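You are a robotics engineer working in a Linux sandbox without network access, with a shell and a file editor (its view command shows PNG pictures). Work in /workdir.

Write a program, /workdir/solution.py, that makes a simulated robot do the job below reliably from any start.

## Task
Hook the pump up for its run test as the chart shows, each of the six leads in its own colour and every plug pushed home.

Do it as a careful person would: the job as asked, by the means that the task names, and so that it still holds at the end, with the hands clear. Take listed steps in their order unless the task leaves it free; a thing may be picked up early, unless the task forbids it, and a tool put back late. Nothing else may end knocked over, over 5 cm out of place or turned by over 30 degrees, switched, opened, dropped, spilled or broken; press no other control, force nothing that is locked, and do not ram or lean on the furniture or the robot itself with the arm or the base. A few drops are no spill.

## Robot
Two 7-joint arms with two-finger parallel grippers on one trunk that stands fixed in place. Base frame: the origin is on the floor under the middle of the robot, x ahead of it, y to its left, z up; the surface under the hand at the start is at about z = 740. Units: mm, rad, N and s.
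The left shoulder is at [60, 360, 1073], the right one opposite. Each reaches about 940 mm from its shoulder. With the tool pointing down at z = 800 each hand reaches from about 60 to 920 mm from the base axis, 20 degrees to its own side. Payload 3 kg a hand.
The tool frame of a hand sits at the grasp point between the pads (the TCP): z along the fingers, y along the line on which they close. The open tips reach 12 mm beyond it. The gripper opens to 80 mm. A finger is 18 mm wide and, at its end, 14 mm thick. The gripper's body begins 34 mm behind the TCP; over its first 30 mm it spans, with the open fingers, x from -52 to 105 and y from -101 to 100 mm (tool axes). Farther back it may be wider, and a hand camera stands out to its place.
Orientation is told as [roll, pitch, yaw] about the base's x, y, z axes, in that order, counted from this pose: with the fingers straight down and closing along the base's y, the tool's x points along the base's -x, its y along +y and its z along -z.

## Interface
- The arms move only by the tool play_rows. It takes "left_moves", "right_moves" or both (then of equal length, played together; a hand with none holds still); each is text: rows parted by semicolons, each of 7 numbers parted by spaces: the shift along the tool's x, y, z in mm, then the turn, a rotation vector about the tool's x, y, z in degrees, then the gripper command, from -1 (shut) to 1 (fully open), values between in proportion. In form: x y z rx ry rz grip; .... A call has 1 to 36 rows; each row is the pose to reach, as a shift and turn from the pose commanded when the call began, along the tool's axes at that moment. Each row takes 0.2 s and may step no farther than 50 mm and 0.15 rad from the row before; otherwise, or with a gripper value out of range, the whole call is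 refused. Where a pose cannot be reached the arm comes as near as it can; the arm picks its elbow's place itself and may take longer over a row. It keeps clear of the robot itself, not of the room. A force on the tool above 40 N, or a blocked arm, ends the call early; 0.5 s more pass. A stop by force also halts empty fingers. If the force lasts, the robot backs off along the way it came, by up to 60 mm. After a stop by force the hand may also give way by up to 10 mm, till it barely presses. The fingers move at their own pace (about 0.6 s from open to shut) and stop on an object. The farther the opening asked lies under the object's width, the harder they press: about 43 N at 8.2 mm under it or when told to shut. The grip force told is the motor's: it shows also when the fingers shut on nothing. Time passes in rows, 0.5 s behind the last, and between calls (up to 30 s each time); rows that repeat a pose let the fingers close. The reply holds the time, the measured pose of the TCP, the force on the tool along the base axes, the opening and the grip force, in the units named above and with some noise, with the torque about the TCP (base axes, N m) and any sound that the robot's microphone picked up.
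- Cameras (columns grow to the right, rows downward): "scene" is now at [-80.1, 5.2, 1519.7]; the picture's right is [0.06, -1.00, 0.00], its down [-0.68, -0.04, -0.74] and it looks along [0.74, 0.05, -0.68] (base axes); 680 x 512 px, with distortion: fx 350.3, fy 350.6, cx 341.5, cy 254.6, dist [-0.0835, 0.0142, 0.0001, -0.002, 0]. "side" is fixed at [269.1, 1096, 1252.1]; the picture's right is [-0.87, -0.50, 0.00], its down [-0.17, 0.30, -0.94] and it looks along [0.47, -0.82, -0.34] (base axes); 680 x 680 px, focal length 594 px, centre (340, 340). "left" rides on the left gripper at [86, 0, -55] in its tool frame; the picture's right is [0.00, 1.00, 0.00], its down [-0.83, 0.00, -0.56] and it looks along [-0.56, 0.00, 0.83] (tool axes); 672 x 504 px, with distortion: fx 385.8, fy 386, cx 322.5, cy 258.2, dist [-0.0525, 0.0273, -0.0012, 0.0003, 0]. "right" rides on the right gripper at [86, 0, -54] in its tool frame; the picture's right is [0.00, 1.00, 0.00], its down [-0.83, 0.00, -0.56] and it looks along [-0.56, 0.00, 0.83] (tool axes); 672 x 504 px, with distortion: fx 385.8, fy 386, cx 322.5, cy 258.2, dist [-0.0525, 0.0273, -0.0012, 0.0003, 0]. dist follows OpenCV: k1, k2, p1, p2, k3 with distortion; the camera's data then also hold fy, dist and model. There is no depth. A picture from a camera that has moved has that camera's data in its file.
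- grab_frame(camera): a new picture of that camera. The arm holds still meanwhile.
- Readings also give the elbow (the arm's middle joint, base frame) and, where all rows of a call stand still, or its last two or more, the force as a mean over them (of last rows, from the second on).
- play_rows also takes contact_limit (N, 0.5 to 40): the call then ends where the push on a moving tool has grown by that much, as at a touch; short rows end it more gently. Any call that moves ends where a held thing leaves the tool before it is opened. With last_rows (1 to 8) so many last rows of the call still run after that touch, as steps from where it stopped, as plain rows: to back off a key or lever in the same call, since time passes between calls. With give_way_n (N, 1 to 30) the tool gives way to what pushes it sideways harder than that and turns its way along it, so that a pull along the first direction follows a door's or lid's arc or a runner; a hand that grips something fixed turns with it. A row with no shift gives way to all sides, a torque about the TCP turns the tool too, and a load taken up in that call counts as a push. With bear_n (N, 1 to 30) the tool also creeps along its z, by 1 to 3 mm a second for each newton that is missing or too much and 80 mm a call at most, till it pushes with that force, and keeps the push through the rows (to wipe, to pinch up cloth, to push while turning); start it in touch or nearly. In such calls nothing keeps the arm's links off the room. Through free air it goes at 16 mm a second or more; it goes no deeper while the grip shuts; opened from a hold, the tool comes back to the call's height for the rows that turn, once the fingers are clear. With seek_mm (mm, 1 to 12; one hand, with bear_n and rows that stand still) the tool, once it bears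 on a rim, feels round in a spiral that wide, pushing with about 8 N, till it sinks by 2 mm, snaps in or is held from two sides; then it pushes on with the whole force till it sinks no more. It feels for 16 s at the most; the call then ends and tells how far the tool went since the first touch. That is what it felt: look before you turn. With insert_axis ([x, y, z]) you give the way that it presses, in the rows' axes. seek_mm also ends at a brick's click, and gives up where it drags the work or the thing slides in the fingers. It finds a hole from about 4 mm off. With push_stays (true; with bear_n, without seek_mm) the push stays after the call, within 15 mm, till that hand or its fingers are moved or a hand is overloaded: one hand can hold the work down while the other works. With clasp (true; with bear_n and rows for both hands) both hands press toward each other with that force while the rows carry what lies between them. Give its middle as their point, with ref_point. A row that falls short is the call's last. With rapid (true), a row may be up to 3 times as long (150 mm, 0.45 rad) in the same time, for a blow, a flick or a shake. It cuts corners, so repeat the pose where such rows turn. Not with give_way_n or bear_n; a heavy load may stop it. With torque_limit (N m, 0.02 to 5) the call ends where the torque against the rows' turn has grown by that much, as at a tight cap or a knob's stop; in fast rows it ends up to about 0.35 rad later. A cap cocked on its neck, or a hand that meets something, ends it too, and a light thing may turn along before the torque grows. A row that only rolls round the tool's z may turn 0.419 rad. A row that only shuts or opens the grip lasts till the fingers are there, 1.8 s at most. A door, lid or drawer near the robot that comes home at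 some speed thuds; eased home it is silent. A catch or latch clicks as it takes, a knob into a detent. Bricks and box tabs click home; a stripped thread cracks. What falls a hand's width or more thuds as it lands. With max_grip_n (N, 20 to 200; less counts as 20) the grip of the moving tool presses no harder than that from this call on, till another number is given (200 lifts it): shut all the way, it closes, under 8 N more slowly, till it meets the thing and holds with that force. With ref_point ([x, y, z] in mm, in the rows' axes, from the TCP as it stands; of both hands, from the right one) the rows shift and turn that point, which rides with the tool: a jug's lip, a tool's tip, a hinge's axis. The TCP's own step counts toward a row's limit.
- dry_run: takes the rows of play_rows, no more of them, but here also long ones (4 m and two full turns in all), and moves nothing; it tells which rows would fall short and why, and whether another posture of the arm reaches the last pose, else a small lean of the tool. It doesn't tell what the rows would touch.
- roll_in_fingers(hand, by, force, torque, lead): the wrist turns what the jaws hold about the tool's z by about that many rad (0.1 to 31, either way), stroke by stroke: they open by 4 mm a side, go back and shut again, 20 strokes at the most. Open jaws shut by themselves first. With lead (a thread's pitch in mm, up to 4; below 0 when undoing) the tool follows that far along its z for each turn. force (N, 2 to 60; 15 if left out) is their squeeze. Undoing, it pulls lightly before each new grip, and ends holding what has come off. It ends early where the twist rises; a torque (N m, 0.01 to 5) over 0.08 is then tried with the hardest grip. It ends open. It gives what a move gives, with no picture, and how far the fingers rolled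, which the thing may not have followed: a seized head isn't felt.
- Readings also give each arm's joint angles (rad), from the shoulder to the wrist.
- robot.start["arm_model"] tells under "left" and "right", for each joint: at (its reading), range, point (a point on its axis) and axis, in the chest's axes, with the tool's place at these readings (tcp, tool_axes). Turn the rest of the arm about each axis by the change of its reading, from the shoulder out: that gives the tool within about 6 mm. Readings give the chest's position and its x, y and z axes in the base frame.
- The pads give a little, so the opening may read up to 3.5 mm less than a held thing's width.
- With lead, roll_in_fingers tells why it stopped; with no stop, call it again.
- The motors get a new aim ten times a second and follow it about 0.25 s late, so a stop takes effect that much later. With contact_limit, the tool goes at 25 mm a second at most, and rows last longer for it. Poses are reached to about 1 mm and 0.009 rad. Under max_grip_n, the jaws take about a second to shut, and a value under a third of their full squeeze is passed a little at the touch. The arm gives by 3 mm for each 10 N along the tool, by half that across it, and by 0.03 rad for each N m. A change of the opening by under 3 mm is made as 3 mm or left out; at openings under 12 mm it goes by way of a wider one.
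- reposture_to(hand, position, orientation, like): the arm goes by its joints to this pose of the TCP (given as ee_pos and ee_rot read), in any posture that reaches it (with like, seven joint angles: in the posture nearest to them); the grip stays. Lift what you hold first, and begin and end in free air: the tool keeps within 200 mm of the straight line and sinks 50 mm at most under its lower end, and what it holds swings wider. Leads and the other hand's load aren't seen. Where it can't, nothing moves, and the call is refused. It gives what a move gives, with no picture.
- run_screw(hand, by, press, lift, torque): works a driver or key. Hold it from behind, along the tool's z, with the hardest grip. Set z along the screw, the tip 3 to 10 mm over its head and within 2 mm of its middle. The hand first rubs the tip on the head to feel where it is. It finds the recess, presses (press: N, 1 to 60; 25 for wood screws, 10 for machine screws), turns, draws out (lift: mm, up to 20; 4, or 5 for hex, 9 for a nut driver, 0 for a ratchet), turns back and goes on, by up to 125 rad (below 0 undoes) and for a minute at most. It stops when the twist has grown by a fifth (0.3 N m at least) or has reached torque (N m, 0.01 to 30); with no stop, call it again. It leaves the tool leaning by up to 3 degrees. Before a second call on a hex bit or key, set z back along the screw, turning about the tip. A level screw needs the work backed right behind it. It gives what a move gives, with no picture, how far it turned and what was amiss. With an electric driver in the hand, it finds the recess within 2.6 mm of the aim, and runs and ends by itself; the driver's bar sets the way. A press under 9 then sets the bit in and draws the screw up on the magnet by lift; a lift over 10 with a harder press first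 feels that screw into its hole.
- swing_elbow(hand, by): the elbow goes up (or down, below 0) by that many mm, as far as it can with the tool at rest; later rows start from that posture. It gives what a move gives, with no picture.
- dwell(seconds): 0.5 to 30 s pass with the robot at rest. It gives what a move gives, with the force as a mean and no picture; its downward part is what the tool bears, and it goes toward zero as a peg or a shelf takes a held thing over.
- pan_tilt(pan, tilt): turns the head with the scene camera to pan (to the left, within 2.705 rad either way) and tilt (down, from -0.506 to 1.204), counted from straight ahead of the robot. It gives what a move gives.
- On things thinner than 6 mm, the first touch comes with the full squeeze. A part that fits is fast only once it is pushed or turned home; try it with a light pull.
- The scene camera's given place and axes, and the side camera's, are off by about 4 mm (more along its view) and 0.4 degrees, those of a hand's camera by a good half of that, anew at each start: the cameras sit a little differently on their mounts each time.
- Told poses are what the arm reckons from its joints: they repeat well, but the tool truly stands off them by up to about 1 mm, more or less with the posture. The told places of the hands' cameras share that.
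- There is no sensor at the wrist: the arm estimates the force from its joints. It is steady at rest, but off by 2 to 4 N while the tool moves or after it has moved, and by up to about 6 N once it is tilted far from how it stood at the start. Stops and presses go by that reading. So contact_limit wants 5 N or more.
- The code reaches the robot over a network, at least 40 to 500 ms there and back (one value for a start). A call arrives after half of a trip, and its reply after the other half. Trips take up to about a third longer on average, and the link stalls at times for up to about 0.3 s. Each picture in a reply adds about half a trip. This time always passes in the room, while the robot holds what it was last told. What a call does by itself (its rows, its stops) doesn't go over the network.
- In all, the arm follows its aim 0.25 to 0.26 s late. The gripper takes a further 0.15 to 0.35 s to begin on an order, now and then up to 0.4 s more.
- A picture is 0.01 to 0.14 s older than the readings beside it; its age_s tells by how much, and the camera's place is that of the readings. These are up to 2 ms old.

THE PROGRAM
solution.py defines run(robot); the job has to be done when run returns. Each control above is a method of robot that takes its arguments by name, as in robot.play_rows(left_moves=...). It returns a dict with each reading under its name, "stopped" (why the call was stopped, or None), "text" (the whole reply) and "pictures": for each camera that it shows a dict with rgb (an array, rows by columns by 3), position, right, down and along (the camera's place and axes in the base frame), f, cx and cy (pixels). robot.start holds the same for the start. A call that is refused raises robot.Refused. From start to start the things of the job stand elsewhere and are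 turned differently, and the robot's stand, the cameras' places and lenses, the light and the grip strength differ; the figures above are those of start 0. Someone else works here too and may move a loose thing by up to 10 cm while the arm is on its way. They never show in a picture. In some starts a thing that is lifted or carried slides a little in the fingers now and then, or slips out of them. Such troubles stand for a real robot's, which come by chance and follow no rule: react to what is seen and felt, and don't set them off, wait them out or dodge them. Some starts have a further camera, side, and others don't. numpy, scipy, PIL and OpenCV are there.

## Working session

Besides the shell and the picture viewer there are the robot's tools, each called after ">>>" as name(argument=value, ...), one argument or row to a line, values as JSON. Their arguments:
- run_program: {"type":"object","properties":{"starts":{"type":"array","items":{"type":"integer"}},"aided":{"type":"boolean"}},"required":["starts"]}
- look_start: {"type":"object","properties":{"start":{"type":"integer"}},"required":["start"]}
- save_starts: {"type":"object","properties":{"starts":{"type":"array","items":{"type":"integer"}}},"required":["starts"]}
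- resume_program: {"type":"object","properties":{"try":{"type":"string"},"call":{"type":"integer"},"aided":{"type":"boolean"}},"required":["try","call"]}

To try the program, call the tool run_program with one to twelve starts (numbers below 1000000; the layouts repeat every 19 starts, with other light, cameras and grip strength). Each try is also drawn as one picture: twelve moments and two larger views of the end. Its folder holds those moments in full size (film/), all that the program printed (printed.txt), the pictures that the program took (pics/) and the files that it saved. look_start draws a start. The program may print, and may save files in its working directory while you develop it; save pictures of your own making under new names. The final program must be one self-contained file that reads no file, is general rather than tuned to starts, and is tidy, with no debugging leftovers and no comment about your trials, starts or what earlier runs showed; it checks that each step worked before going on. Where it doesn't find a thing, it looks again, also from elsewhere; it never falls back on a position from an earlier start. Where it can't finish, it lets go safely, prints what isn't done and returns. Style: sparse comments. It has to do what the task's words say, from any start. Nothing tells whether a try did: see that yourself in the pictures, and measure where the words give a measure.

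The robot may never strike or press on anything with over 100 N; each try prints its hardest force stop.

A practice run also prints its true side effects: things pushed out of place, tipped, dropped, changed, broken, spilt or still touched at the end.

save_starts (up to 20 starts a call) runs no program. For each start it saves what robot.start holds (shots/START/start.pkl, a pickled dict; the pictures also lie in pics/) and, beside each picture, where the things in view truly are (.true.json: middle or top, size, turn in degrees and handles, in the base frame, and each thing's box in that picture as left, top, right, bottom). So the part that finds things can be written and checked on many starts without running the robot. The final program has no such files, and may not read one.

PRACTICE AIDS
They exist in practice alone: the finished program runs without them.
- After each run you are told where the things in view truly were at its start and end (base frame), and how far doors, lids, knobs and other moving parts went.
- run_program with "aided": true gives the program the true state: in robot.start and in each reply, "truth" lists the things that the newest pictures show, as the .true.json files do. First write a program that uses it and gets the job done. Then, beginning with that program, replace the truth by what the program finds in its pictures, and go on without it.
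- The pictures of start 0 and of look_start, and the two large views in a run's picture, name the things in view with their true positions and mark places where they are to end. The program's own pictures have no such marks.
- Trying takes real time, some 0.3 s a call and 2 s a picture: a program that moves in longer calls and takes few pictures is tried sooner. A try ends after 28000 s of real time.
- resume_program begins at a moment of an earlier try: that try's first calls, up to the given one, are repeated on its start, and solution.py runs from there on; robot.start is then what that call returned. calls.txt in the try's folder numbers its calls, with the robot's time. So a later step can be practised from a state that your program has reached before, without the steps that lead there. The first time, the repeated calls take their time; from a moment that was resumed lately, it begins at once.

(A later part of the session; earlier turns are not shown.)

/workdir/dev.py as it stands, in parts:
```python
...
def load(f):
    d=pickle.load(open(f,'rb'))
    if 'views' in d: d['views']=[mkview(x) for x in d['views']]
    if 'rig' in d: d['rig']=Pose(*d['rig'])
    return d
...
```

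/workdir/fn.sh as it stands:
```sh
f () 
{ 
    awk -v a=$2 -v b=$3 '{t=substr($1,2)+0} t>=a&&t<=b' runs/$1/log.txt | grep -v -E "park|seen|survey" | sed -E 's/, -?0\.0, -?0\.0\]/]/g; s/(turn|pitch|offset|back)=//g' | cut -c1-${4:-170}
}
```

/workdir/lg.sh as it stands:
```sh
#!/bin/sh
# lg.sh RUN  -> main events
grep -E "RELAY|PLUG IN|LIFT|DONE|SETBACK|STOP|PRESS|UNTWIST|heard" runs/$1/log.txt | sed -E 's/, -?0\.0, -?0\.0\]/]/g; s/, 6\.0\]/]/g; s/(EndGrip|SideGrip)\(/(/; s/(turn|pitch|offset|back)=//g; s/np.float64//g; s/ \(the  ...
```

```bash
cd /workdir && cat src/b_fit.py; cat dev.py t_look.py t_room.py t_held.py t_fake.py
```

```text
# ---------------------------------------------------------------- pictures and model fitting

def sample(image, uv):
    uv = np.asarray(uv, np.float32)
    return cv2.remap(image, uv[..., 0], uv[..., 1], cv2.INTER_LINEAR, borderMode=cv2.BORDER_REPLICATE)


def disc(diameter):
    return cv2.getStructuringElement(cv2.MORPH_ELLIPSE, (diameter, diameter))


def cuboid(x, y, z):
    return np.array([(a, b, c) for a in x for b in y for c in z], float)


def finger_parts(gap):
    """The convex parts of both fingers, as corner points in tool axes."""
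    parts = []
    for side in (1, -1):
        tip = cuboid((-PAD_HALF, PAD_HALF), (0, FINGER_THICK), (PAD_TOP, PAD_TIP))
        shank = np.vstack([cuboid((-10, 10), (PAD_THICK, 16), (PAD_TOP,)), cuboid((-11, 11), (17, 27), (-25,))])
        root = cuboid((-11, 11), (11, 27), (-37, -25))
        parts += [(part + (0, gap / 2, 0)) * (1, side, 1) for part in (tip, shank, root)]
    return parts


class View:
    """A hand camera's picture, with the tool pose and finger gap at which it was taken."""

    def __init__(self, picture, frame, tool, gap, mount_error):
        self.rgb = picture["rgb"].astype(np.float32)
        self.size = vec(*self.rgb.shape[1::-1])
        self.axes = np.array([picture["right"], picture["down"], picture["along"]], float) @ frame.R
        self.eye = frame.local(picture["position"]) + tool.R @ mount_error
        self.focal = vec(picture["f"], picture.get("fy", picture["f"]))
        self.centre = vec(picture["cx"], picture["cy"])
        self.dist = np.asarray(picture.get("dist", np.zeros(5)), float)
        self.tool, self.gap = tool, gap
        self.features = {}

    def project(self, points):
        c = (np.asarray(points, float) - self.eye) @ self.axes.T
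        depth = np.maximum(c[..., 2], 1.0)
        x, y = np.clip(c[..., 0] / depth, -1.6, 1.6), np.clip(c[..., 1] / depth, -1.6, 1.6)
        k1, k2, p1, p2, k3 = self.dist
        r = x * x + y * y
        s = 1 + r * (k1 + r * (k2 + r * k3))
        bent = [x * s + 2 * p1 * x * y + p2 * (r + 2 * x * x), y * s + p1 * (r + 2 * y * y) + 2 * p2 * x * y]
        return np.stack(bent, -1) * self.focal + self.centre

    def on_level(self, uv, z):
        K = np.array([[self.focal[0], 0, self.centre[0]], [0, self.focal[1], self.centre[1]], [0, 0, 1]])
        x, y = cv2.undistortPoints(np.array([[uv]], float), K, self.dist).ravel()
        ray = vec(x, y, 1) @ self.axes
        return self.eye + ray * (z - self.eye[2]) / min(ray[2], -1e-3)

    def shows(self, uv, border=3):
        return np.all((uv > border) & (uv < self.size - 1 - border), axis=-1)

    def fingers(self):
        return [self.project(self.tool.at(part)) for part in finger_parts(self.gap)]

    def feature(self, name):
        """A picture that is high where things have this colour."""
        if name.startswith("not "):
            return 0.5 * self.feature("black") - 0.7 * self.feature(name[4:])
        if name not in self.features:
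            r, g, b = cv2.split(cv2.GaussianBlur(self.rgb, (0, 0), 0.6) / (self.rgb.mean() + 10))
            self.features[name] = {
                "red": lambda: r - np.maximum(g, b),
                "blue": lambda: (b - np.maximum(r, g)) * 1.5,
                "green": lambda: (g - np.maximum(r, b)) * 2,
                "yellow": lambda: np.minimum(r, 1.3 * g) - b,
                "white": lambda: np.minimum(np.minimum(r, g), b),
                "black": lambda: -np.maximum(np.maximum(r, g), b) * 1.6,
            }[name]().astype(np.float32)
        return self.features[name]


# Short straight edges in a model's frame, each with a point on its inner side and the colour there.
Edges = namedtuple("Edges", "start end inner colour")


def edges_along(corners, inner, colour, piece=4.0, measured_on=None):
    lengths = np.linalg.norm(np.diff(corners if measured_on is None else measured_on, axis=0), axis=1)
    points = [corners[0]]
    for a, b, length in zip(corners, corners[1:], lengths):
        points += list(np.linspace(a, b, 1 + max(1, round(length / piece)))[1:])
    points = np.array(points)
    n = len(points) - 1
    return Edges(points[:-1], points[1:], np.tile(inner, (n, 1)), np.full(n, colour, object))


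def joined(groups):
    return Edges(*(np.concatenate(parts) for parts in zip(*groups)))


def silhouette(view, pose, corners, colour, piece):
    uv = view.project(pose.at(corners)).astype(np.float32)
    kept = cv2.approxPolyDP(cv2.convexHull(uv), 0.4, True)[:, 0]
    order = [np.abs(uv - point).sum(1).argmin() for point in (*kept, kept[0])]
    return edges_along(corners[order], corners.mean(0), colour, piece, view.project(pose.at(corners[order])))


def unhidden(view, pose, edges, covers=(), margin=1.5):
    """The edges that lie in the picture, clear of the fingers and of these convex picture regions."""
    points = pose.at((edges.start + edges.end) / 2)
    uv = view.project(points)

    def clear_of(regions):
        hulls = [cv2.convexHull(region.astype(np.float32)) for region in regions]
        return np.array([all(cv2.pointPolygonTest(h, p, True) < -margin for h in hulls) for p in uv.tolist()], bool)

    before_fingers = view.tool.local(points)[:, 0] > PAD_HALF - 2.5
    keep = view.shows(uv) & clear_of(covers) & (before_fingers | clear_of(view.fingers()))
    return Edges(*(part[keep] for part in edges))


def measure_edges(view, pose, edges, reach):
    """Where the picture has each edge: its place, its outward normal and its strength."""
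    a, b, inner = (view.project(pose.at(part)) for part in edges[:3])
    middle = view.project(pose.at((edges.start + edges.end) / 2))
    normal = unit((b - a)[:, ::-1] * (1, -1))
    normal *= np.where(np.sum(normal * (middle - inner), 1) < 0, -1, 1)[:, None]
    offsets = np.arange(-reach - 1.5, reach + 1.6, 0.5)
    profile = np.zeros((len(a), len(offsets)))
    for colour in set(edges.colour):
        chosen = edges.colour == colour
        for t in (-0.3, -0.1, 0.1, 0.3):
            uv = (middle + t * (b - a))[chosen, None] + offsets[:, None] * normal[chosen, None]
            profile[chosen] += sample(view.feature(colour), uv) / 4
    drop, offsets = profile[:, :-4] - profile[:, 4:], offsets[2:-2]
    rows = np.arange(len(a))
    best = 1 + np.argmax((drop * (1 - 0.3 * (offsets / reach) ** 2))[:, 1:-1], 1)
    before, peak, after = (drop[rows, best + k] for k in (-1, 0, 1))
    fine = np.clip((before - after) / np.minimum(2 * (before - 2 * peak + after), -1e-6), -1, 1)
    strength = np.where((peak >= 0.9 * before) & (peak >= 0.9 * after), np.clip((peak - 0.03) / 0.15, 0, 1), 0)
    return middle + (offsets[best] + 0.5 * fine)[:, None] * normal, normal, strength


def align(views, outline, pose, spread, reaches):
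    """Fits a model's pose to the pictures' edges; returns it and the share of edges that agree.

    outline(view, pose) gives the visible edges; spread is how far (mm, degrees) the pose may be off.
    """
    spread = np.append(spread[:3], np.radians(spread[3:]))
    start, step, share = pose, np.zeros(6), 0.0
    for reach in reaches:
        pose, found = start.nudged(step), []
        for view in views:
            edges = outline(view, pose)
            if len(edges.start):
                found.append((view, (edges.start + edges.end) / 2, *measure_edges(view, pose, edges, reach)))
        if not found:
            return pose, 0.0

        def misses(trial):
            moved = start.nudged(trial)
            return np.concatenate([np.sum((v.project(moved.at(m)) - uv) * n, 1) for v, m, uv, n, _ in found])

        strength = np.concatenate([f[4] for f in found])
        miss = misses(step)
        J = np.stack([(misses(step + 0.01 * e) - miss) / 0.01 for e in np.diag(spread)], 1)
        for scale in (reach, reach / 2, max(reach / 4, 0.6), max(reach / 5, 0.6)):
            weight = strength / (1 + (miss / scale) ** 2) ** 2 / 0.6 ** 2
            change = np.linalg.solve(J.T @ (J * weight[:, None]) + np.eye(6), -J.T @ (weight * miss) - step / spread)
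            step = step + change * spread
            miss = misses(step)
        share = float(np.mean((strength > 0.2) & (np.abs(miss) < 1.3)))
    return start.nudged(step), share


def pad_outline(view, pose):
    """The borders between each dark pad and its light finger."""
    groups = []
    for side in (1, -1):
        y, inner = view.gap / 2 + PAD_THICK, vec(PAD_HALF - 3, view.gap / 2 + 3, PAD_TOP + 1) * (1, side, 1)
        for ends in (((PAD_HALF, y, PAD_TOP + 2), (PAD_HALF, y, PAD_TIP - 3)),
                     ((PAD_HALF - 2, y - PAD_STEP, PAD_TOP), (3 - PAD_HALF, y - PAD_STEP, PAD_TOP))):
            groups.append(edges_along(np.array(ends) * (1, side, 1), inner, "black", 2.0))
    return joined(groups)


def ring(x, radius, count=12):
    angle = np.arange(count) * 2 * np.pi / count
    return np.stack([np.full(count, float(x)), radius * np.cos(angle), radius * np.sin(angle)], 1)


def mouth_of(socket):
    return vec(0, SOCKETS[socket], SOCKET_Z)


def box_of(socket):
    return next(box for box in BOXES if box[0] < SOCKETS[socket] < box[1])


def socket_edges(socket, upper_only):
    corners = ring(0, SOCKET_RADIUS / np.cos(np.pi / 16), 16) + mouth_of(socket)
    return edges_along(corners[1:8] if upper_only else np.vstack([corners, corners[:1]]), mouth_of(socket), "black")


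def socket_spots(view, z):
    """Places at height z where the picture shows a dark disc of a socket's size."""
    dark = -np.log(cv2.GaussianBlur(view.rgb, (0, 0), 0.6).max(2) + 15)
    mask = (cv2.morphologyEx(dark, cv2.MORPH_TOPHAT, disc(41)) > 0.47).astype(np.uint8)
    spots = []
    for contour in cv2.findContours(mask, cv2.RETR_LIST, cv2.CHAIN_APPROX_NONE)[0]:
        area = cv2.contourArea(contour)
        if area < 30 or area < 0.85 * cv2.contourArea(cv2.convexHull(contour)):
            continue
        spot = view.on_level(contour.mean((0, 1)), z)
        expected = cv2.contourArea(view.project(spot + ring(0, SOCKET_RADIUS)).astype(np.float32))
        if 0.6 * expected < area < 1.6 * expected:
            spots.append(spot)
    return spots


def find_rig(views, bench_z):
    """The rig's pose from the pattern of its sockets, or None."""
    spots = np.array([s for view in views for s in socket_spots(view, bench_z + SOCKET_Z)]).reshape(-1, 3)
    row = vec(*SOCKETS.values())
    best, rig = 6.5, None
    for a in spots:
        for b in spots:
            if np.linalg.norm(a - b) < 100 or abs(wrap(heading(a - b) - 90)) > 35:
                continue
            axes = turned(heading(a - b) - 90)
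            local = (spots - a) @ axes
            for y in row:
                miss = np.hypot(local[:, :1], local[:, 1:2] + y - row).min(0)
                score = np.sum(np.maximum(1 - (miss / 11) ** 2, 0))
                if score > best:
                    best, rig = score, Pose(a - axes @ vec(0, y, SOCKET_Z), axes)
    return rig


def fit_rig(views, rig, sockets, spread, reaches, plugged=()):
    edges = joined([socket_edges(socket, socket in plugged) for socket in sockets])
    return align(views, lambda view, pose: unhidden(view, pose, edges, margin=3), rig, spread, reaches)


def plug_body():
    return np.vstack([ring(-BODY_HALF, BODY_RADIUS - CHAMFER, 6), ring(CHAMFER - BODY_HALF, BODY_RADIUS, 6),
                      ring(BODY_HALF - CHAMFER / 2, BODY_RADIUS, 6), ring(BODY_HALF, BODY_RADIUS - CHAMFER / 2, 6)])


def rod(start, end, radius):
    return np.vstack([ring(start, radius), ring(end, radius)])


def plug_outline(colour):
    """Makes the outline function of a plug: body, boot and pin, each where the others leave it in sight."""
    body, boot = plug_body(), rod(BOOT_END, -BODY_HALF, BOOT_RADIUS)
    pin = np.vstack([rod(BODY_HALF, PIN_TIP - 1.5, PIN_RADIUS), ring(PIN_TIP, 0.7)])
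    cord = rod(BOOT_END - 4, BOOT_END, CORD_RADIUS)

    def outline(view, pose):
        on_body, on_boot, on_pin, on_cord = (view.project(pose.at(part)) for part in (body, boot, pin, cord))
        from_behind = pose.local(view.eye)[0] < -BODY_HALF
        parts = (
            (body, colour, [on_boot, on_cord] if from_behind else [on_pin]),
            (boot, "black" if colour == "black" else "not " + colour,
             [on_cord] if from_behind and colour != "black" else [on_cord, on_body]),
            (pin, "yellow", [on_body]),
        )
        return joined([unhidden(view, pose, silhouette(view, pose, part, paint, 5.0), covers)
                       for part, paint, covers in parts])

    return outline


def fit_black_from_behind(view, pose):
    """A black plug's sides may gleam, so its rear face gives its place and the outline beyond that its tilt."""
    rear = ring(CHAMFER - BODY_HALF, BODY_RADIUS, 6)

    def rear_outline(view, pose):
        return unhidden(view, pose, silhouette(view, pose, rear, "black", 5.0))

    def evidence(trial):
        edges = silhouette(view, trial, plug_body(), "black", 3.0)
        edges = unhidden(view, trial, edges, [view.project(trial.at(rear))])
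        return np.sum(measure_edges(view, trial, edges, 1)[2] - 0.4) if len(edges.start) else 0

    pose, share = align([view], rear_outline, pose, vec(0.5, 0.5, 1.5, 4, 0.01, 0.01), (9, 5, 2, 2))
    tilts = np.arange(-14, 21)
    trials = [pose.swung(pose.at(rear.mean(0)), -np.radians(tilt) * view.tool.R[:, 1]) for tilt in tilts]
    scores = ndimage.gaussian_filter1d([evidence(trial) for trial in trials] - 0.25 * np.abs(tilts), 0.8)
    return (trials[np.argmax(scores)] if share > 0.3 else pose), share


def best_fit(view, colour, guesses, spread, reaches):
    """The best of the plug fits that begin at these poses; the first is preferred."""
    fits = [align([view], plug_outline(colour), guess, spread, reaches) for guess in guesses]
    return max(fits, key=lambda fit: fit[1] + 0.04 * (fit is fits[0]))


import glob,pickle,json,sys
exec(''.join(open(f).read() for f in sorted(glob.glob('/workdir/src/[a-y]_*.py'))))
from mont import mont
def note(*a): pass
def keep(*a,**k): return 0
_ARMS=[]
def mkview(d):
    v=View.__new__(View); v.__dict__.update(d); v.rgb=d['rgb'].astype(np.float32); v.tool=Pose(*d['tool']); v.features={}; return v
def load(f):
    d=pickle.load(open(f,'rb'))
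    if 'views' in d: d['views']=[mkview(x) for x in d['views']]
    if 'rig' in d: d['rig']=Pose(*d['rig'])
    return d
def bgr(a): return np.ascontiguousarray(np.clip(a,0,255).astype(np.uint8)[...,::-1])
def upright(a): return np.ascontiguousarray(a[::-1,::-1])
def reframe(v,rig):
    v.eye=rig.local(v.eye); v.axes=v.axes@rig.R; v.tool=rig.inverse().then(v.tool); return v
PAL={'red':(0,0,255),'blue':(255,80,0),'green':(0,200,0),'yellow':(0,230,230),'white':(255,255,255),'black':(0,0,0)}
def draw_survey(sv,plugs=(),extra=None):
    im=np.full((*MAP_SHAPE,3),120.)
    im[~sv.seen]=(90,60,90)
    for c,s in sv.scores.items(): im=im*(1-s[...,None])+s[...,None]*np.array(PAL[c])
    im=im.astype(np.uint8)
    def px(p): return tuple(int(round(v)) for v in (p[:2]-MAP_FROM)[::-1])
    for p in plugs:
        cv2.polylines(im,[np.array([px(q) for q in p.pose.at([(-16,10,0),(16,10,0),(34,0,0),(16,-10,0),(-16,-10,0)])])],True,(255,0,255))
    if extra: extra(im,px)
    return upright(im)
class FakeRobot:
    def __init__(s,start): s.start=start
def start_views(i):
    st=pickle.load(open(f'/workdir/shots/{i}/start.pkl','rb')); arms=Arms(FakeRobot(st))
    for a in arms: a.calibrate(st)
    vs=[a.look(st) for a in arms]; rig=find_rig(vs,740); rig,_=fit_rig(vs,rig,SOCKETS,vec(5,5,1,.01,.01,.5),(8,4,2))
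    return [reframe(v,rig) for v in vs],rig
def overlay(v,items,zoom=4,size=(110,90),centre=None,gain=1.0):
    "items: list of (pose,outline)"
    c=v.project(items[0][0].p if centre is None else centre)
    im=cv2.resize(bgr(cv2.getRectSubPix(v.rgb,size,(float(c[0]),float(c[1])))*gain),None,fx=zoom,fy=zoom,interpolation=cv2.INTER_CUBIC)
    o=(np.array(size)*zoom-1)/2
    for k,(pose,outline) in enumerate(items):
        e=outline(v,pose)
        for m in v.project(pose.at((e.start+e.end)/2)):
            cv2.circle(im,tuple(int(round(t)) for t in (m-c)*zoom+o),1,((255,0,255),(255,255,0),(0,255,255))[k%3],-1)
    return upright(im)
def ypr(R):
    r=Rotation.from_matrix(R).as_euler('xyz',degrees=True); return np.array([r[2],-r[1],r[0]]).round(1)
def unplain(x):
    if isinstance(x,tuple) and x[0]=='View': return mkview(x[1])
    if isinstance(x,tuple) and x[0]=='Pose': return Pose(*x[1])
    if isinstance(x,list): return [unplain(y) for y in x]
    if isinstance(x,dict): return {k:unplain(y) for k,y in x.items()}
    return x
def kept(run,n):
    return unplain(pickle.load(open(glob.glob(f'/workdir/runs/{run}/{n:03d}_*.pkl')[0],'rb')))
from dev import *
import re
def show(run,ns,out,cols=2,scale=1.0,crop=(130,1150)):
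    ims=[]
    for n in ns:
        d=kept(run,n)
        standing=[mouth_of(s)+cuboid((-44,0),(-9,9),(-8,8)) for s in d['plugged']]
        sv=Survey(d['views'],d['fixtures'],d['edge'],d['plugged'])
        plugs=[p for c in COLOURS for p in sv.loose_ends(c) if p.seen]
        im=draw_survey(sv,plugs)[70:350,crop[0]:crop[1]].copy()
        cv2.putText(im,str(n),(5,20),0,.7,(255,255,255),2)
        ims.append(im)
    while len(ims)%cols: ims.append(ims[0]*0)
    cv2.imwrite(out,cv2.resize(np.vstack([np.hstack(ims[i:i+cols]) for i in range(0,len(ims),cols)]),None,fx=scale,fy=scale,interpolation=cv2.INTER_AREA))
def surveys(run): return [int(m) for m in re.findall(r'survey (\d+)',open(f'/workdir/runs/{run}/log.txt').read())]
if __name__=='__main__':
    run=sys.argv[1]; ns=surveys(run); a,b,c=map(int,sys.argv[2].split(':'))
    print(ns[a:b:c]); show(run,ns[a:b:c],'v/sv.png',2,0.8)
from t_fake import *
def room_picture(run,n,socket=None,zoom=3,half=(110,170)):
    j=job_at(run,n); p=[p for p in j.plugs if socket in (None,p.socket)][0]
    h=j.room.heights(p); a=draw_survey(j.room.survey,j.room.plugs,lambda im,px:[cv2.circle(im,px(q),1,(255,255,0),-1) for q in p.course[::8]])
    b=upright(cv2.applyColorMap(np.clip(h*16,0,255).astype(np.uint8),cv2.COLORMAP_JET))
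    c=np.array(MAP_SHAPE)-1-np.array(cell_of(p.pose.p)); crop=lambda im: cv2.resize(im[max(c[0]-half[0],0):c[0]+half[0],max(c[1]-half[1],0):c[1]+half[1]],None,fx=zoom,fy=zoom,interpolation=cv2.INTER_NEAREST)
    print('covered',j.room.covered(p),'course',len(p.course),'grip',p.grip)
    for kind in (PLUGGING_GRIPS,END_GRIPS,TOP_GRIPS,CORD_GRIPS): print([round(float(j.room.intrusion(h,g.on(p.pose),g.opening,g.closed)),1) for g in kind][:14])
    cv2.imwrite('v/a.png',np.hstack([crop(a),crop(b)])); return j,p
if __name__=='__main__':
    j,p=room_picture(sys.argv[1],int(sys.argv[2]),sys.argv[3] if len(sys.argv)>3 else None,2)
    print([(k,fmt(t)) for k,t in islice(j.room.pinches(p),4)])
from dev import *
def tile(run,n,zoom=3,size=(130,130)):
    d=kept(run,n); v=d['view']; p=d['pose']
    im=overlay(v,[(p,plug_outline(d['colour']))],zoom=zoom,size=size,centre=p.at((10,0,0)),gain=1.5 if d['colour']=='black' else 1)
    cv2.putText(im,f'{run[4:]}:{n}',(2,14),0,.5,(255,255,255),1); return im
if __name__=='__main__':
    ims=[tile(a.split(':')[0],int(n)) for a in sys.argv[1:] for n in a.split(':')[1].split(',')]
    while len(ims)%4: ims.append(ims[0]*0)
    cv2.imwrite('v/a.png',np.vstack([np.hstack(ims[i:i+4]) for i in range(0,len(ims),4)]))
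from dev import *
import dev, time, re
from t_ik import Kin
class Stop(Exception): pass
class Fake:
    class Refused(Exception): pass
    def __init__(s,shift):
        s.start=pickle.load(open('shots/0/start.pkl','rb')); s.r=dict(s.start); s.r['stopped']=None; s.r['text']=''
        s.kin={h:Kin(s.start['arm_model'][h],vec(0,0,1073)) for h in HANDS}; s.dry=0
    def pose(s,h):
        return Pose(vec(*s.r[h+'_ee_pos']),Rotation.from_euler('xyz',s.r[h+'_ee_rot']).as_matrix()@TOOL_DOWN)
    def rows(s,h,text):
        P=s.pose(h); out=[]
        for r in text.split(';'):
            v=np.array(r.split(),float); out.append(P.nudged(np.append(v[:3],np.radians(v[3:6]))))
        return out
    def play_rows(s,**kw):
        for h in HANDS:
            if h+'_moves' in kw:
                rows=s.rows(h,kw[h+'_moves']); assert len(rows)<=36
                last=s.pose(h)
                for r in rows:
                    c=last.change_to(r); assert np.linalg.norm(c[:3])<50.01 and np.linalg.norm(c[3:])<.1501,c; last=r
                s.r[h+'_ee_pos']=last.p.tolist(); s.r[h+'_ee_rot']=Rotation.from_matrix(last.R@TOOL_DOWN).as_euler('xyz').tolist()
        return dict(s.r)
    def dry_run(s,**kw):
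        s.dry+=1
        assert len(kw['left_moves'].split(';'))==len(kw['right_moves'].split(';'))<=36
        for h in HANDS:
            if h+'_moves' in kw:
                q=None
                for r in s.rows(h,kw[h+'_moves']):
                    q,ok,_=s.kin[h].ik(r,q)
                    if not ok: return {h+' hand would fall short':1}
        return {}
    def grab_frame(s,**kw): raise Stop()
def fmt(x):
    if isinstance(x,Pose): return f'{x.p.round().tolist()}{ypr(x.R)[:2].tolist()}'
    if isinstance(x,np.ndarray): return str(x.round().tolist())
    if isinstance(x,(float,np.floating)): return f'{x:.2f}'
    return str(x)
def job_at(run,n):
    d=kept(run,n); shift=float(re.search(r'\] (?:rig|frame) \[[^,]*, ([-\d.]*)',open(f'runs/{run}/log.txt').read()).group(1))
    j=Job(Fake(shift)); j.arms.work_in(Pose(vec(785,shift,740),np.eye(3)))
    j.edge,j.fixtures,j.plugged=d['edge'],d['fixtures'],d['plugged']
    j.tries.update(d.get('tries',{}))
    j.posts={a:j.post(a,-190,235,-15) for a in j.arms}
    j.arms.move({a:[p] for a,p in j.posts.items()})
    j.survey_from(d['views']); return j
if __name__=='__main__':
    dev.note=lambda *a: print('   ',*map(fmt,a)) if 'park' not in a[0] else None
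    run,n=sys.argv[1],int(sys.argv[2]); t=time.time()
    j=job_at(run,n); print('survey',time.time()-t); t=time.time()
    ch=j.choices(); print('choices',time.time()-t)
    for r,a,p in ch[:int(sys.argv[3])]:
        t=time.time(); j.arms.robot.dry=0
        j.arms.move({a:[p] for a,p in j.posts.items()})
        print(f'{r:.1f}',a.__name__,p.colour,fmt(p.pose),p.socket); j.tries[a.__name__,p.socket]+=1
        try: res=a(p)
        except Stop: res='began'
        print('    ->',res,f'{time.time()-t:.1f}s dry',j.arms.robot.dry)
```

```bash
cd /workdir; ls runs | tail -30; ls runs/016_start0 | grep -v pkl; ls runs/016_start0/film
```

```text
007_start10
007_start11
007_start2
007_start3
007_start4
007_start5
007_start6
007_start7
007_start8
007_start9
008_start0
008_start11
009_start0
009_start18
009_start4
009_start5
010_start0
011_start0
012_start0
012_start18
012_start4
012_start5
013_start18
014_start18
015_start18
016_start0
016_start11
016_start18
016_start4
017_start18
calls.txt
film
film.png
log.txt
pics
printed.txt
solution.py
00_0s.png
01_35s.png
02_71s.png
03_108s.png
04_155s.png
05_226s.png
06_313s.png
07_438s.png
08_602s.png
09_706s.png
10_831s.png
11_944s.png
```

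```bash
cd /workdir && ./lg.sh 016_start0 140; echo; ./lg.sh 016_start18 140
```

```text
[10s c16] RELAY red right [-71.8, -345.5][-94.5] to [-120.0, -372.0][-84.0] (90, 30, 4)
[46s c37] RELAY blue left [-53.5, 323.0][91.2] to [-198.0, 324.0][84.0] (-90, 30, 4)
[83s c58] RELAY red left [-36.2, 168.6][74.8] to [-120.0, 144.0][84.0] (-90, 30, 4)
[114s c79] RELAY white left [-35.6, 393.9][82.3] to [-126.0, 372.0][84.0] (-90, 30, 4)
[146s c97] RELAY blue right [-16.9, -184.0][-75.5] to [-216.0, -216.0][-84.0] (90, 34, -3)
[171s c107] SETBACK a hand fell short of its aim
[180s c113] PLUG IN red pump U1 right [-116.7, -372.8][-87.2] (0, 29, 8) 
[220s c131] DONE pump U1 True
[223s c135] PLUG IN red tester L left [-152.4, 146.7][84.4] (0, 33, 11) crowded
[262s c153] DONE tester L True
[265s c160] RELAY black left [-93.0, 285.5][61.3] to [-144.0, 288.0][84.0] (-90, 30, 4)
[281s c167]    STOP stopped in row 4 (left hand): the held thing left the tool
[282s c167] SETBACK stopped in row 4 (left hand): the held thing left the tool
[297s c175] PLUG IN green tester PE left [-163.8, 390.4][89.9] (0, 33, 11) 
[342s c195] SETBACK the plug sat badly in the fingers
[346s c199] PLUG IN black tester COM left [-95.7, 288.8][68.6] (0, 33, 11) crowded
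[384s c217] DONE tester COM True
[387s c227] RELAY black right [-117.2, -238.3][-113.4] to [-156.0, -228.0][-84.0] (90, 30, 4)
[418s c243] PLUG IN black pump Z2 right [-160.0, -230.0][-91.7] (0, 29, 8) 
[455s c260] DONE pump Z2 True
[458s c264] PLUG IN yellow capacitor C1 right [-182.2, -309.0][-87.1] (0, 29, 8) 
[499s c282] DONE capacitor C1 True
[502s c286] PLUG IN yellow tester AUX left [-204.2, 230.5][93.8] (0, 33, 11) crowded
[552s c310] DONE tester AUX True
[556s c314] PLUG IN blue pump U2 right [-214.3, -214.9][-102.0] (0, 29, 8) 
[594s c331] DONE pump U2 True
[601s c342] LIFT blue right pinch [-149.3, -62.7, 14.3][-46.0, -20.0, 180.0] 149 of 525 + 0.00 to [-156.0, 252.0][84.0] via [-75.4, -123.1, 
[621s c349] SETBACK the fingers didn't close on the cord
[638s c358] PLUG IN green pump PE right [-167.6, -142.4][-92.1] (0, 29, 8) 
[676s c375] DONE pump PE True
[679s c379] PLUG IN white capacitor C2 left [-144.0, 297.6][34.0] (0, 29, 8) 
[714s c394] SETBACK the plug sat badly in the fingers
[717s c398] PLUG IN white pump Z1 right [-136.9, -144.9][-102.7] (0, 26, 8) 
[765s c421] DONE pump Z1 True
[769s c425] PLUG IN white capacitor C2 left [-147.4, 289.3][68.5] (0, 29, 8) 
[808s c443] DONE capacitor C2 True
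[811s c447] PLUG IN blue tester N left [-193.0, 292.8][96.9] (0, 33, 11) 
[848s c464] DONE tester N True
[851s c468] PLUG IN green tester PE left [-163.4, 212.1][97.6] (0, 33, 11) crowded
[908s c495] DONE tester PE True

[9s c12] RELAY blue right [-74.3, -281.0][-95.2] to [-118.0, -264.0][-84.0] (90, 30, 4)
[34s c35] RELAY red right [-65.8, -364.4][-95.8] to [-118.0, -492.0][-84.0] (90, 30, 4)
[63s c53] RELAY blue right [-19.7, 259.5][84.6] to [-118.0, 264.0][84.0] (-90, 31, 0)
[96s c74] LIFT red right pinch [-74.9, -190.6, 14.3][-136.7, -20.0, -180.0] 289 of 505 + 0 to [-136.0, -12.0][84.0] via [-74.9, -190.6, 287.
[147s c88] PLUG IN black pump Z2 right [-201.5, -366.1][-95.8] (0, 29, 8) 
[180s c105] DONE pump Z2 True
[183s c109] PLUG IN black tester COM right [-138.8, 165.8][82.1] (0, 33, 11) crowded
[202s c118]    STOP stopped in row 7 (right hand): the held thing left the tool
[204s c118] SETBACK stopped in row 7 (right hand): the held thing left the tool
[214s c124] PLUG IN red tester L right [-139.1, -27.2][-4.3] (0, 33, 11) 
[262s c149] DONE tester L True
[266s c153] PLUG IN green tester PE right [-164.0, 363.0][88.5] (0, 33, 11) 
[313s c177] DONE tester PE True
[316s c181] PLUG IN green pump PE right [-159.6, -179.6][-74.8] (0, 29, 8) crowded
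[365s c208] DONE pump PE True
[373s c215] PLUG IN black tester COM right [-153.2, 173.1][90.6] (0, 33, 11) 
[415s c235] DONE tester COM True
[422s c242] PLUG IN red pump U1 right [-107.5, -142.3][-11.8] (0, 29, 8) 
[457s c260] DONE pump U1 True
[460s c266] RELAY white right [-71.2, -121.9][-79.9] to [-148.0, -60.0][-84.0] (90, 30, 4)
[485s c282] PLUG IN white capacitor C2 right [-63.6, 416.4][84.1] (0, 29, 8) 
[524s c300] DONE capacitor C2 True
[528s c304] PLUG IN white pump Z1 right [-138.7, -62.6][-65.2] (0, 29, 8) 
[566s c323] DONE pump Z1 True
[569s c327] PLUG IN blue tester N right [-117.2, 262.3][83.7] (0, 33, 11) 
[605s c345] DONE tester N True
[609s c349] PLUG IN blue pump U2 right [-114.5, -268.6][-101.8] (0, 29, 8) 
[656s c375] DONE pump U2 True
[658s c379] PLUG IN yellow capacitor C1 right [-207.3, -289.0][-90.1] (0, 29, 8) 
[695s c397] DONE capacitor C1 True
[699s c401] PLUG IN yellow tester AUX right [-209.5, 252.9][91.1] (0, 33, 11) 
[735s c419] DONE tester AUX True
[762s c439] PRESS pump U2 12.90
[778s c450] PRESS pump U1 12.55
[821s c480] PRESS pump U2 13.46
[838s c491] PRESS pump U1 13.10
```

View /workdir/runs/016_start0/film.png

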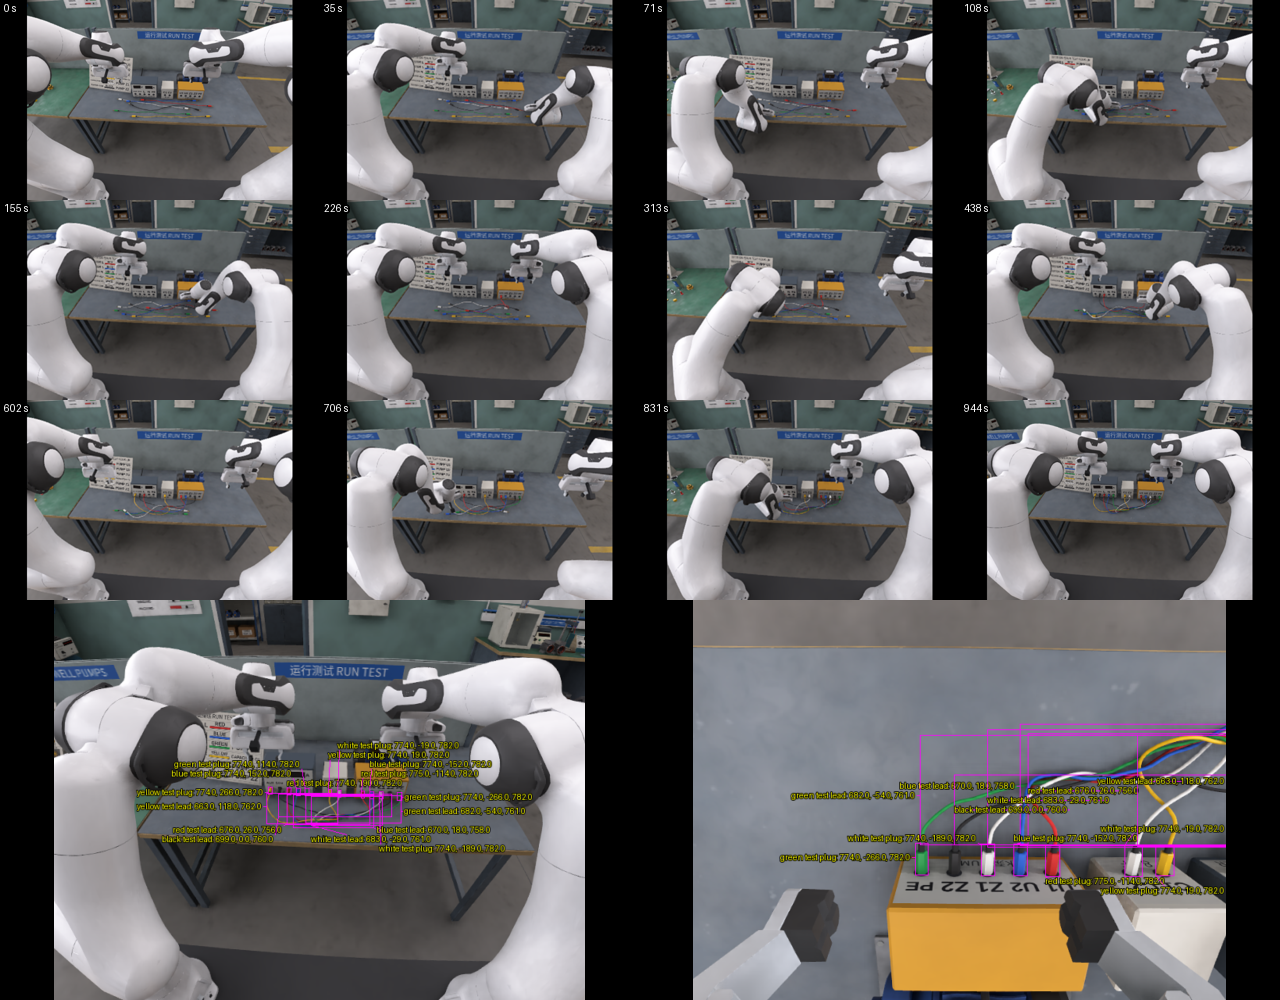

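```bash
cd /workdir && ./lg.sh 016_start4 250 | head -60; . ./fn.sh; f 016_start4 0 100 220
```

```text
[11s c17] LIFT yellow right pinch [-228.2, -47.5, 12.0][-63.4, -0.0, 180.0] 358 of 379 + 129.00 to [-120.0, 84.0][84.0] via [-228.2, -47.5, 219.0][-63.4, -0.0, 180.0] [-124.7, 39.2, 213.0][-96.0, -0.0, -180.0] [-132.9, -38.5, 26.0][-96.0, -0.0, -180.
[30s c24] SETBACK the cord didn't follow
[51s c37] RELAY white right [-50.7, -107.5][-98.8] to [-168.0, -96.0][-84.0] (90, 30, 4)
[79s c58] RELAY blue right [-61.5, -176.3][-86.3] to [-150.0, -180.0][-84.0] (90, 30, 4)
[105s c82] RELAY blue left [-54.3, 352.0][83.1] to [-120.0, 348.0][84.0] (-90, 30, 4)
[130s c103] RELAY red left [-47.7, 158.3][95.0] to [-174.0, 144.0][84.0] (-90, 30, 4)
[157s c128] RELAY red right [-16.2, -375.1][-77.7] to [-156.0, -384.0][-84.0] (90, 30, 4)
[184s c147] PLUG IN red pump U1 right [-154.7, -387.6][-91.6] (0, 29, 8) 
[212s c164] DONE pump U1 True
[218s c171] PLUG IN red tester L left [-187.4, 145.1][88.9] (0, 33, 11) 
[255s c191] DONE tester L True
[260s c198] PLUG IN black pump Z2 right [-97.4, -316.8][-70.0] (0, 29, 8) 
[288s c215] DONE pump Z2 True
[294s c222] PLUG IN black tester COM left [-161.6, 221.8][95.1] (0, 33, 11) 
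[336s c248] DONE tester COM True
[341s c259] LIFT yellow right pinch [-223.4, -73.2, 12.0][-63.5, -0.0, 180.0] 310 of 346 + 162.00 to [-192.0, 72.0][84.0] via [-223.4, -73.2, 267.0][-63.5, -0.0, 180.0] [-196.7, 27.2, 261.0][-96.0, -0.0, 180.0] [-207.9, -79.2, 26.0][-96.0, -0.0, 180.
[361s c266] SETBACK the cord didn't follow
[379s c274] PLUG IN yellow capacitor C1 right [-80.2, -169.6][51.0] (0, 29, 8) 
[386s c278] SETBACK the plug isn't where it was seen
[394s c283] PLUG IN white capacitor C2 left [-88.0, 437.9][91.6] (0, 29, 8) 
[394s c284]    heard: thud, thud, thud, thud
[423s c299]    STOP stopped in row 9 (left hand): the force on the tool passed its limit at 40 N
[437s c306] DONE capacitor C2 True
[443s c314] PLUG IN green tester PE left [-207.7, 331.3][73.6] (0, 33, 11) 
[473s c331] DONE tester PE True
[478s c339] PLUG IN green pump PE right [-188.5, -194.5][-94.6] (0, 29, 8) 
[519s c371] DONE pump PE True
[524s c379] PLUG IN blue tester N left [-119.7, 348.8][93.9] (0, 33, 11) 
[553s c396] DONE tester N True
[558s c404] PLUG IN blue pump U2 right [-160.1, -184.2][-98.4] (0, 29, 8) 
[587s c421] DONE pump U2 True
[592s c434] RELAY white right [-183.6, -79.5][-136.3] to [-186.0, -264.0][-84.0] (-90, 30, 4)
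[623s c453] PLUG IN white pump Z1 right [-190.0, -264.6][-92.0] (0, 29, 8) 
[661s c473] DONE pump Z1 True
[5s c6] frame [786.0, -1.8, 739.5][0.1] edge -244.00 1
[11s c17] LIFT yellow right pinch [-228.2, -47.5, 12.0][-63.4, -0.0, 180.0] 358 of 379 + 129.00 to [-120.0, 84.0, 6.0][84.0] via [-228.2, -47.5, 219.0][-63.4, -0.0, 180.0] [-124.7, 39.2, 213.0][-96.0, -0.0, -180.0] [-132
[18s c20] cord 3 1.57 0
[25s c23] pinched 0.75 2.90
[30s c24] SETBACK the cord didn't follow
[51s c37] RELAY white right [-50.7, -107.5, 6.0][-98.8] to [-168.0, -96.0, 6.0][-84.0] EndGrip(90, 30, 4)
[58s c40] close 5 [-51.5, -106.8, 7.1][-98.8, -0.2, 7.3] 0.89 [-0.6, -0.9, 1.1]
[64s c43] took EndGrip(90, 30, 4) rest -0.45 z -0.15 gap 26.90 
[79s c58] RELAY blue right [-61.5, -176.3, 6.0][-86.3] to [-150.0, -180.0, 6.0][-84.0] EndGrip(90, 30, 4)
[84s c61] close 7 [-63.1, -175.3, 6.8][-86.7, 0.1, 0.2] 1.00 [-1.0, -1.5, 0.8]
[90s c64] took EndGrip(90, 30, 4) rest -0.22 z 0.08 gap 26.80 
```

```bash
cd /workdir && python3 t_look.py 016_start4 0:8:1
```

```text
[2, 4, 6, 8, 10, 12, 14, 18]
```

View /workdir/v/sv.png

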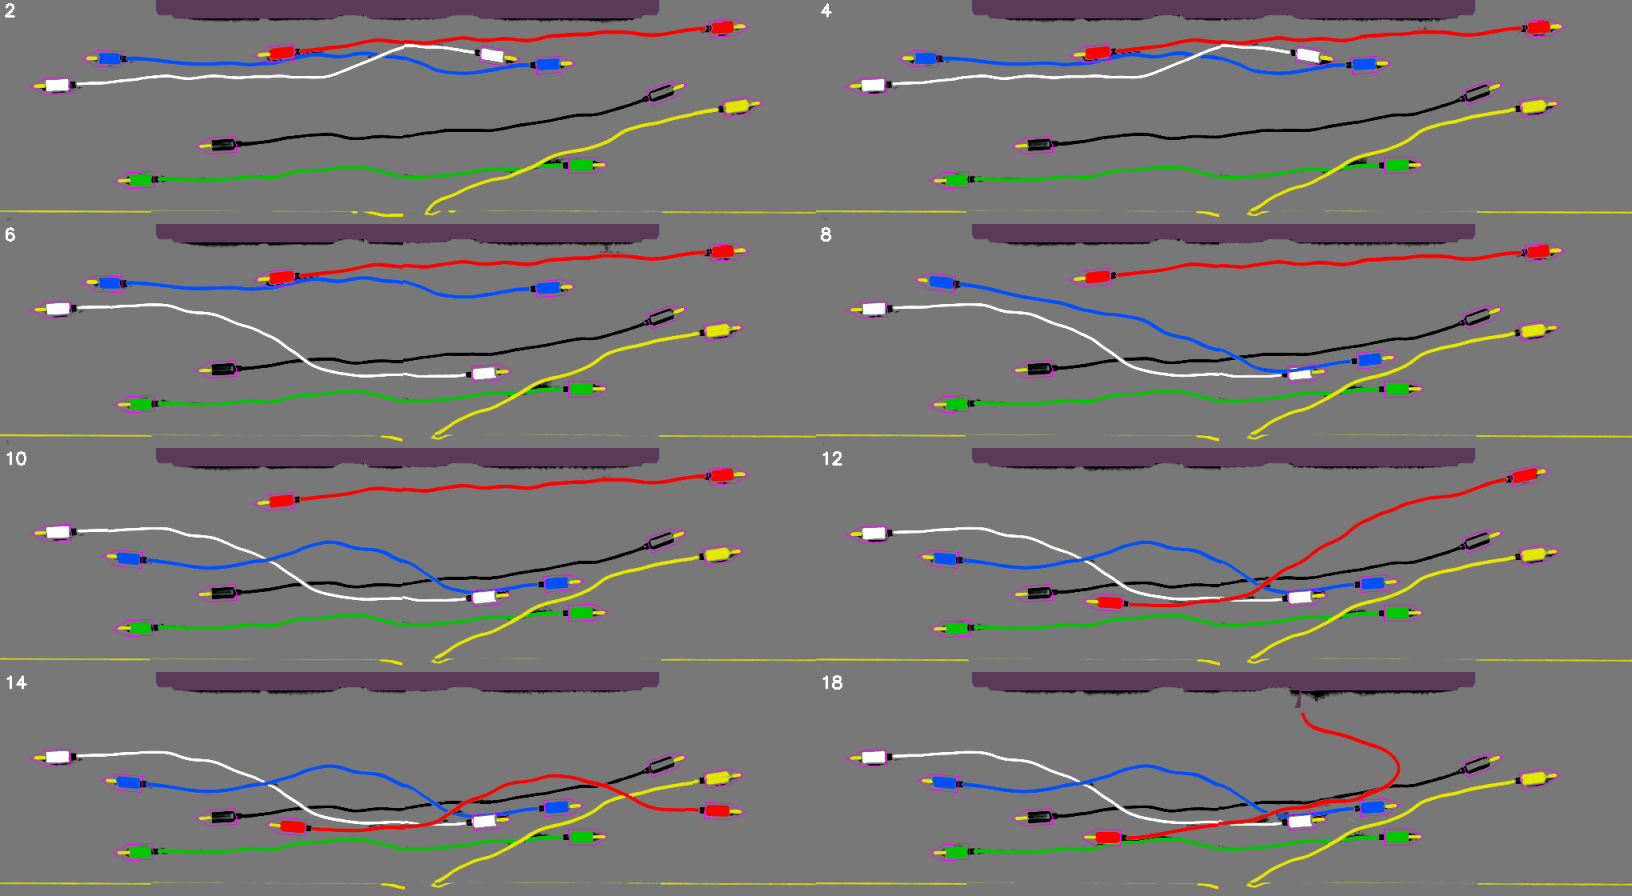

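```bash
cd /workdir && sed -n 20,32p runs/016_start4/calls.txt | cut -c1-420; ls runs/016_start4/film runs/016_start4/pics | head -40; cat shots/4/pics/*scene.true.json | python3 -c "
import json,sys
d=json.load(sys.stdin)
for x in (d if isinstance(d,list) else d.get('things',d)):
    if 'yellow' in str(x): print(x)
"
```

```text
20 18.5 s grab_frame
21 20.7 s play_rows
22 22.9 s play_rows
23 25.0 s play_rows
24 30.4 s play_rows
25 36.2 s play_rows
26 38.4 s play_rows
27 39.6 s play_rows
28 43.8 s play_rows
29 47.8 s play_rows
30 47.9 s grab_frame
31 48.0 s grab_frame
32 51.0 s play_rows
runs/016_start4/film:
00_0s.png
01_23s.png
02_63s.png
03_86s.png
04_125s.png
05_157s.png
06_223s.png
07_282s.png
08_391s.png
09_487s.png
10_640s.png
11_686s.png

runs/016_start4/pics:
000_left.json
000_left.png
000_right.json
000_right.png
000_scene.json
000_scene.png
000_side.json
000_side.png
002_left.json
002_left.png
003_right.json
003_right.png
006_left.json
006_left.png
007_right.json
007_right.png
009_left.json
009_left.png
010_right.json
010_right.png
013_left.json
013_left.png
014_right.json
014_right.png
023_right.json
{'name': 'yellow test lead', 'centre': [594.0, -158.0, 733.0], 'corners': [[527.0, 6.0, 631.0], [668.0, -391.0, 746.0], [668.0, -391.0, 746.0], [528.0, 6.0, 641.0]], 'top_z': 757.0, 'box': [332, 249, 466, 316]}
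{'name': 'yellow test plug', 'centre': [526.0, 7.0, 607.0], 'size': [14.0, 12.0, 53.0], 'yaw': 14.0, 'tilt': 3, 'foot_top_z': [580.0, 634.0], 'box': [331, 316, 335, 327]}
{'name': 'yellow test plug', 'centre': [672.0, -415.0, 746.0], 'size': [14.0, 12.0, 53.0], 'yaw': -171.0, 'tilt': 90, 'foot_top_z': [740.0, 752.0], 'box': [466, 247, 482, 252]}
```

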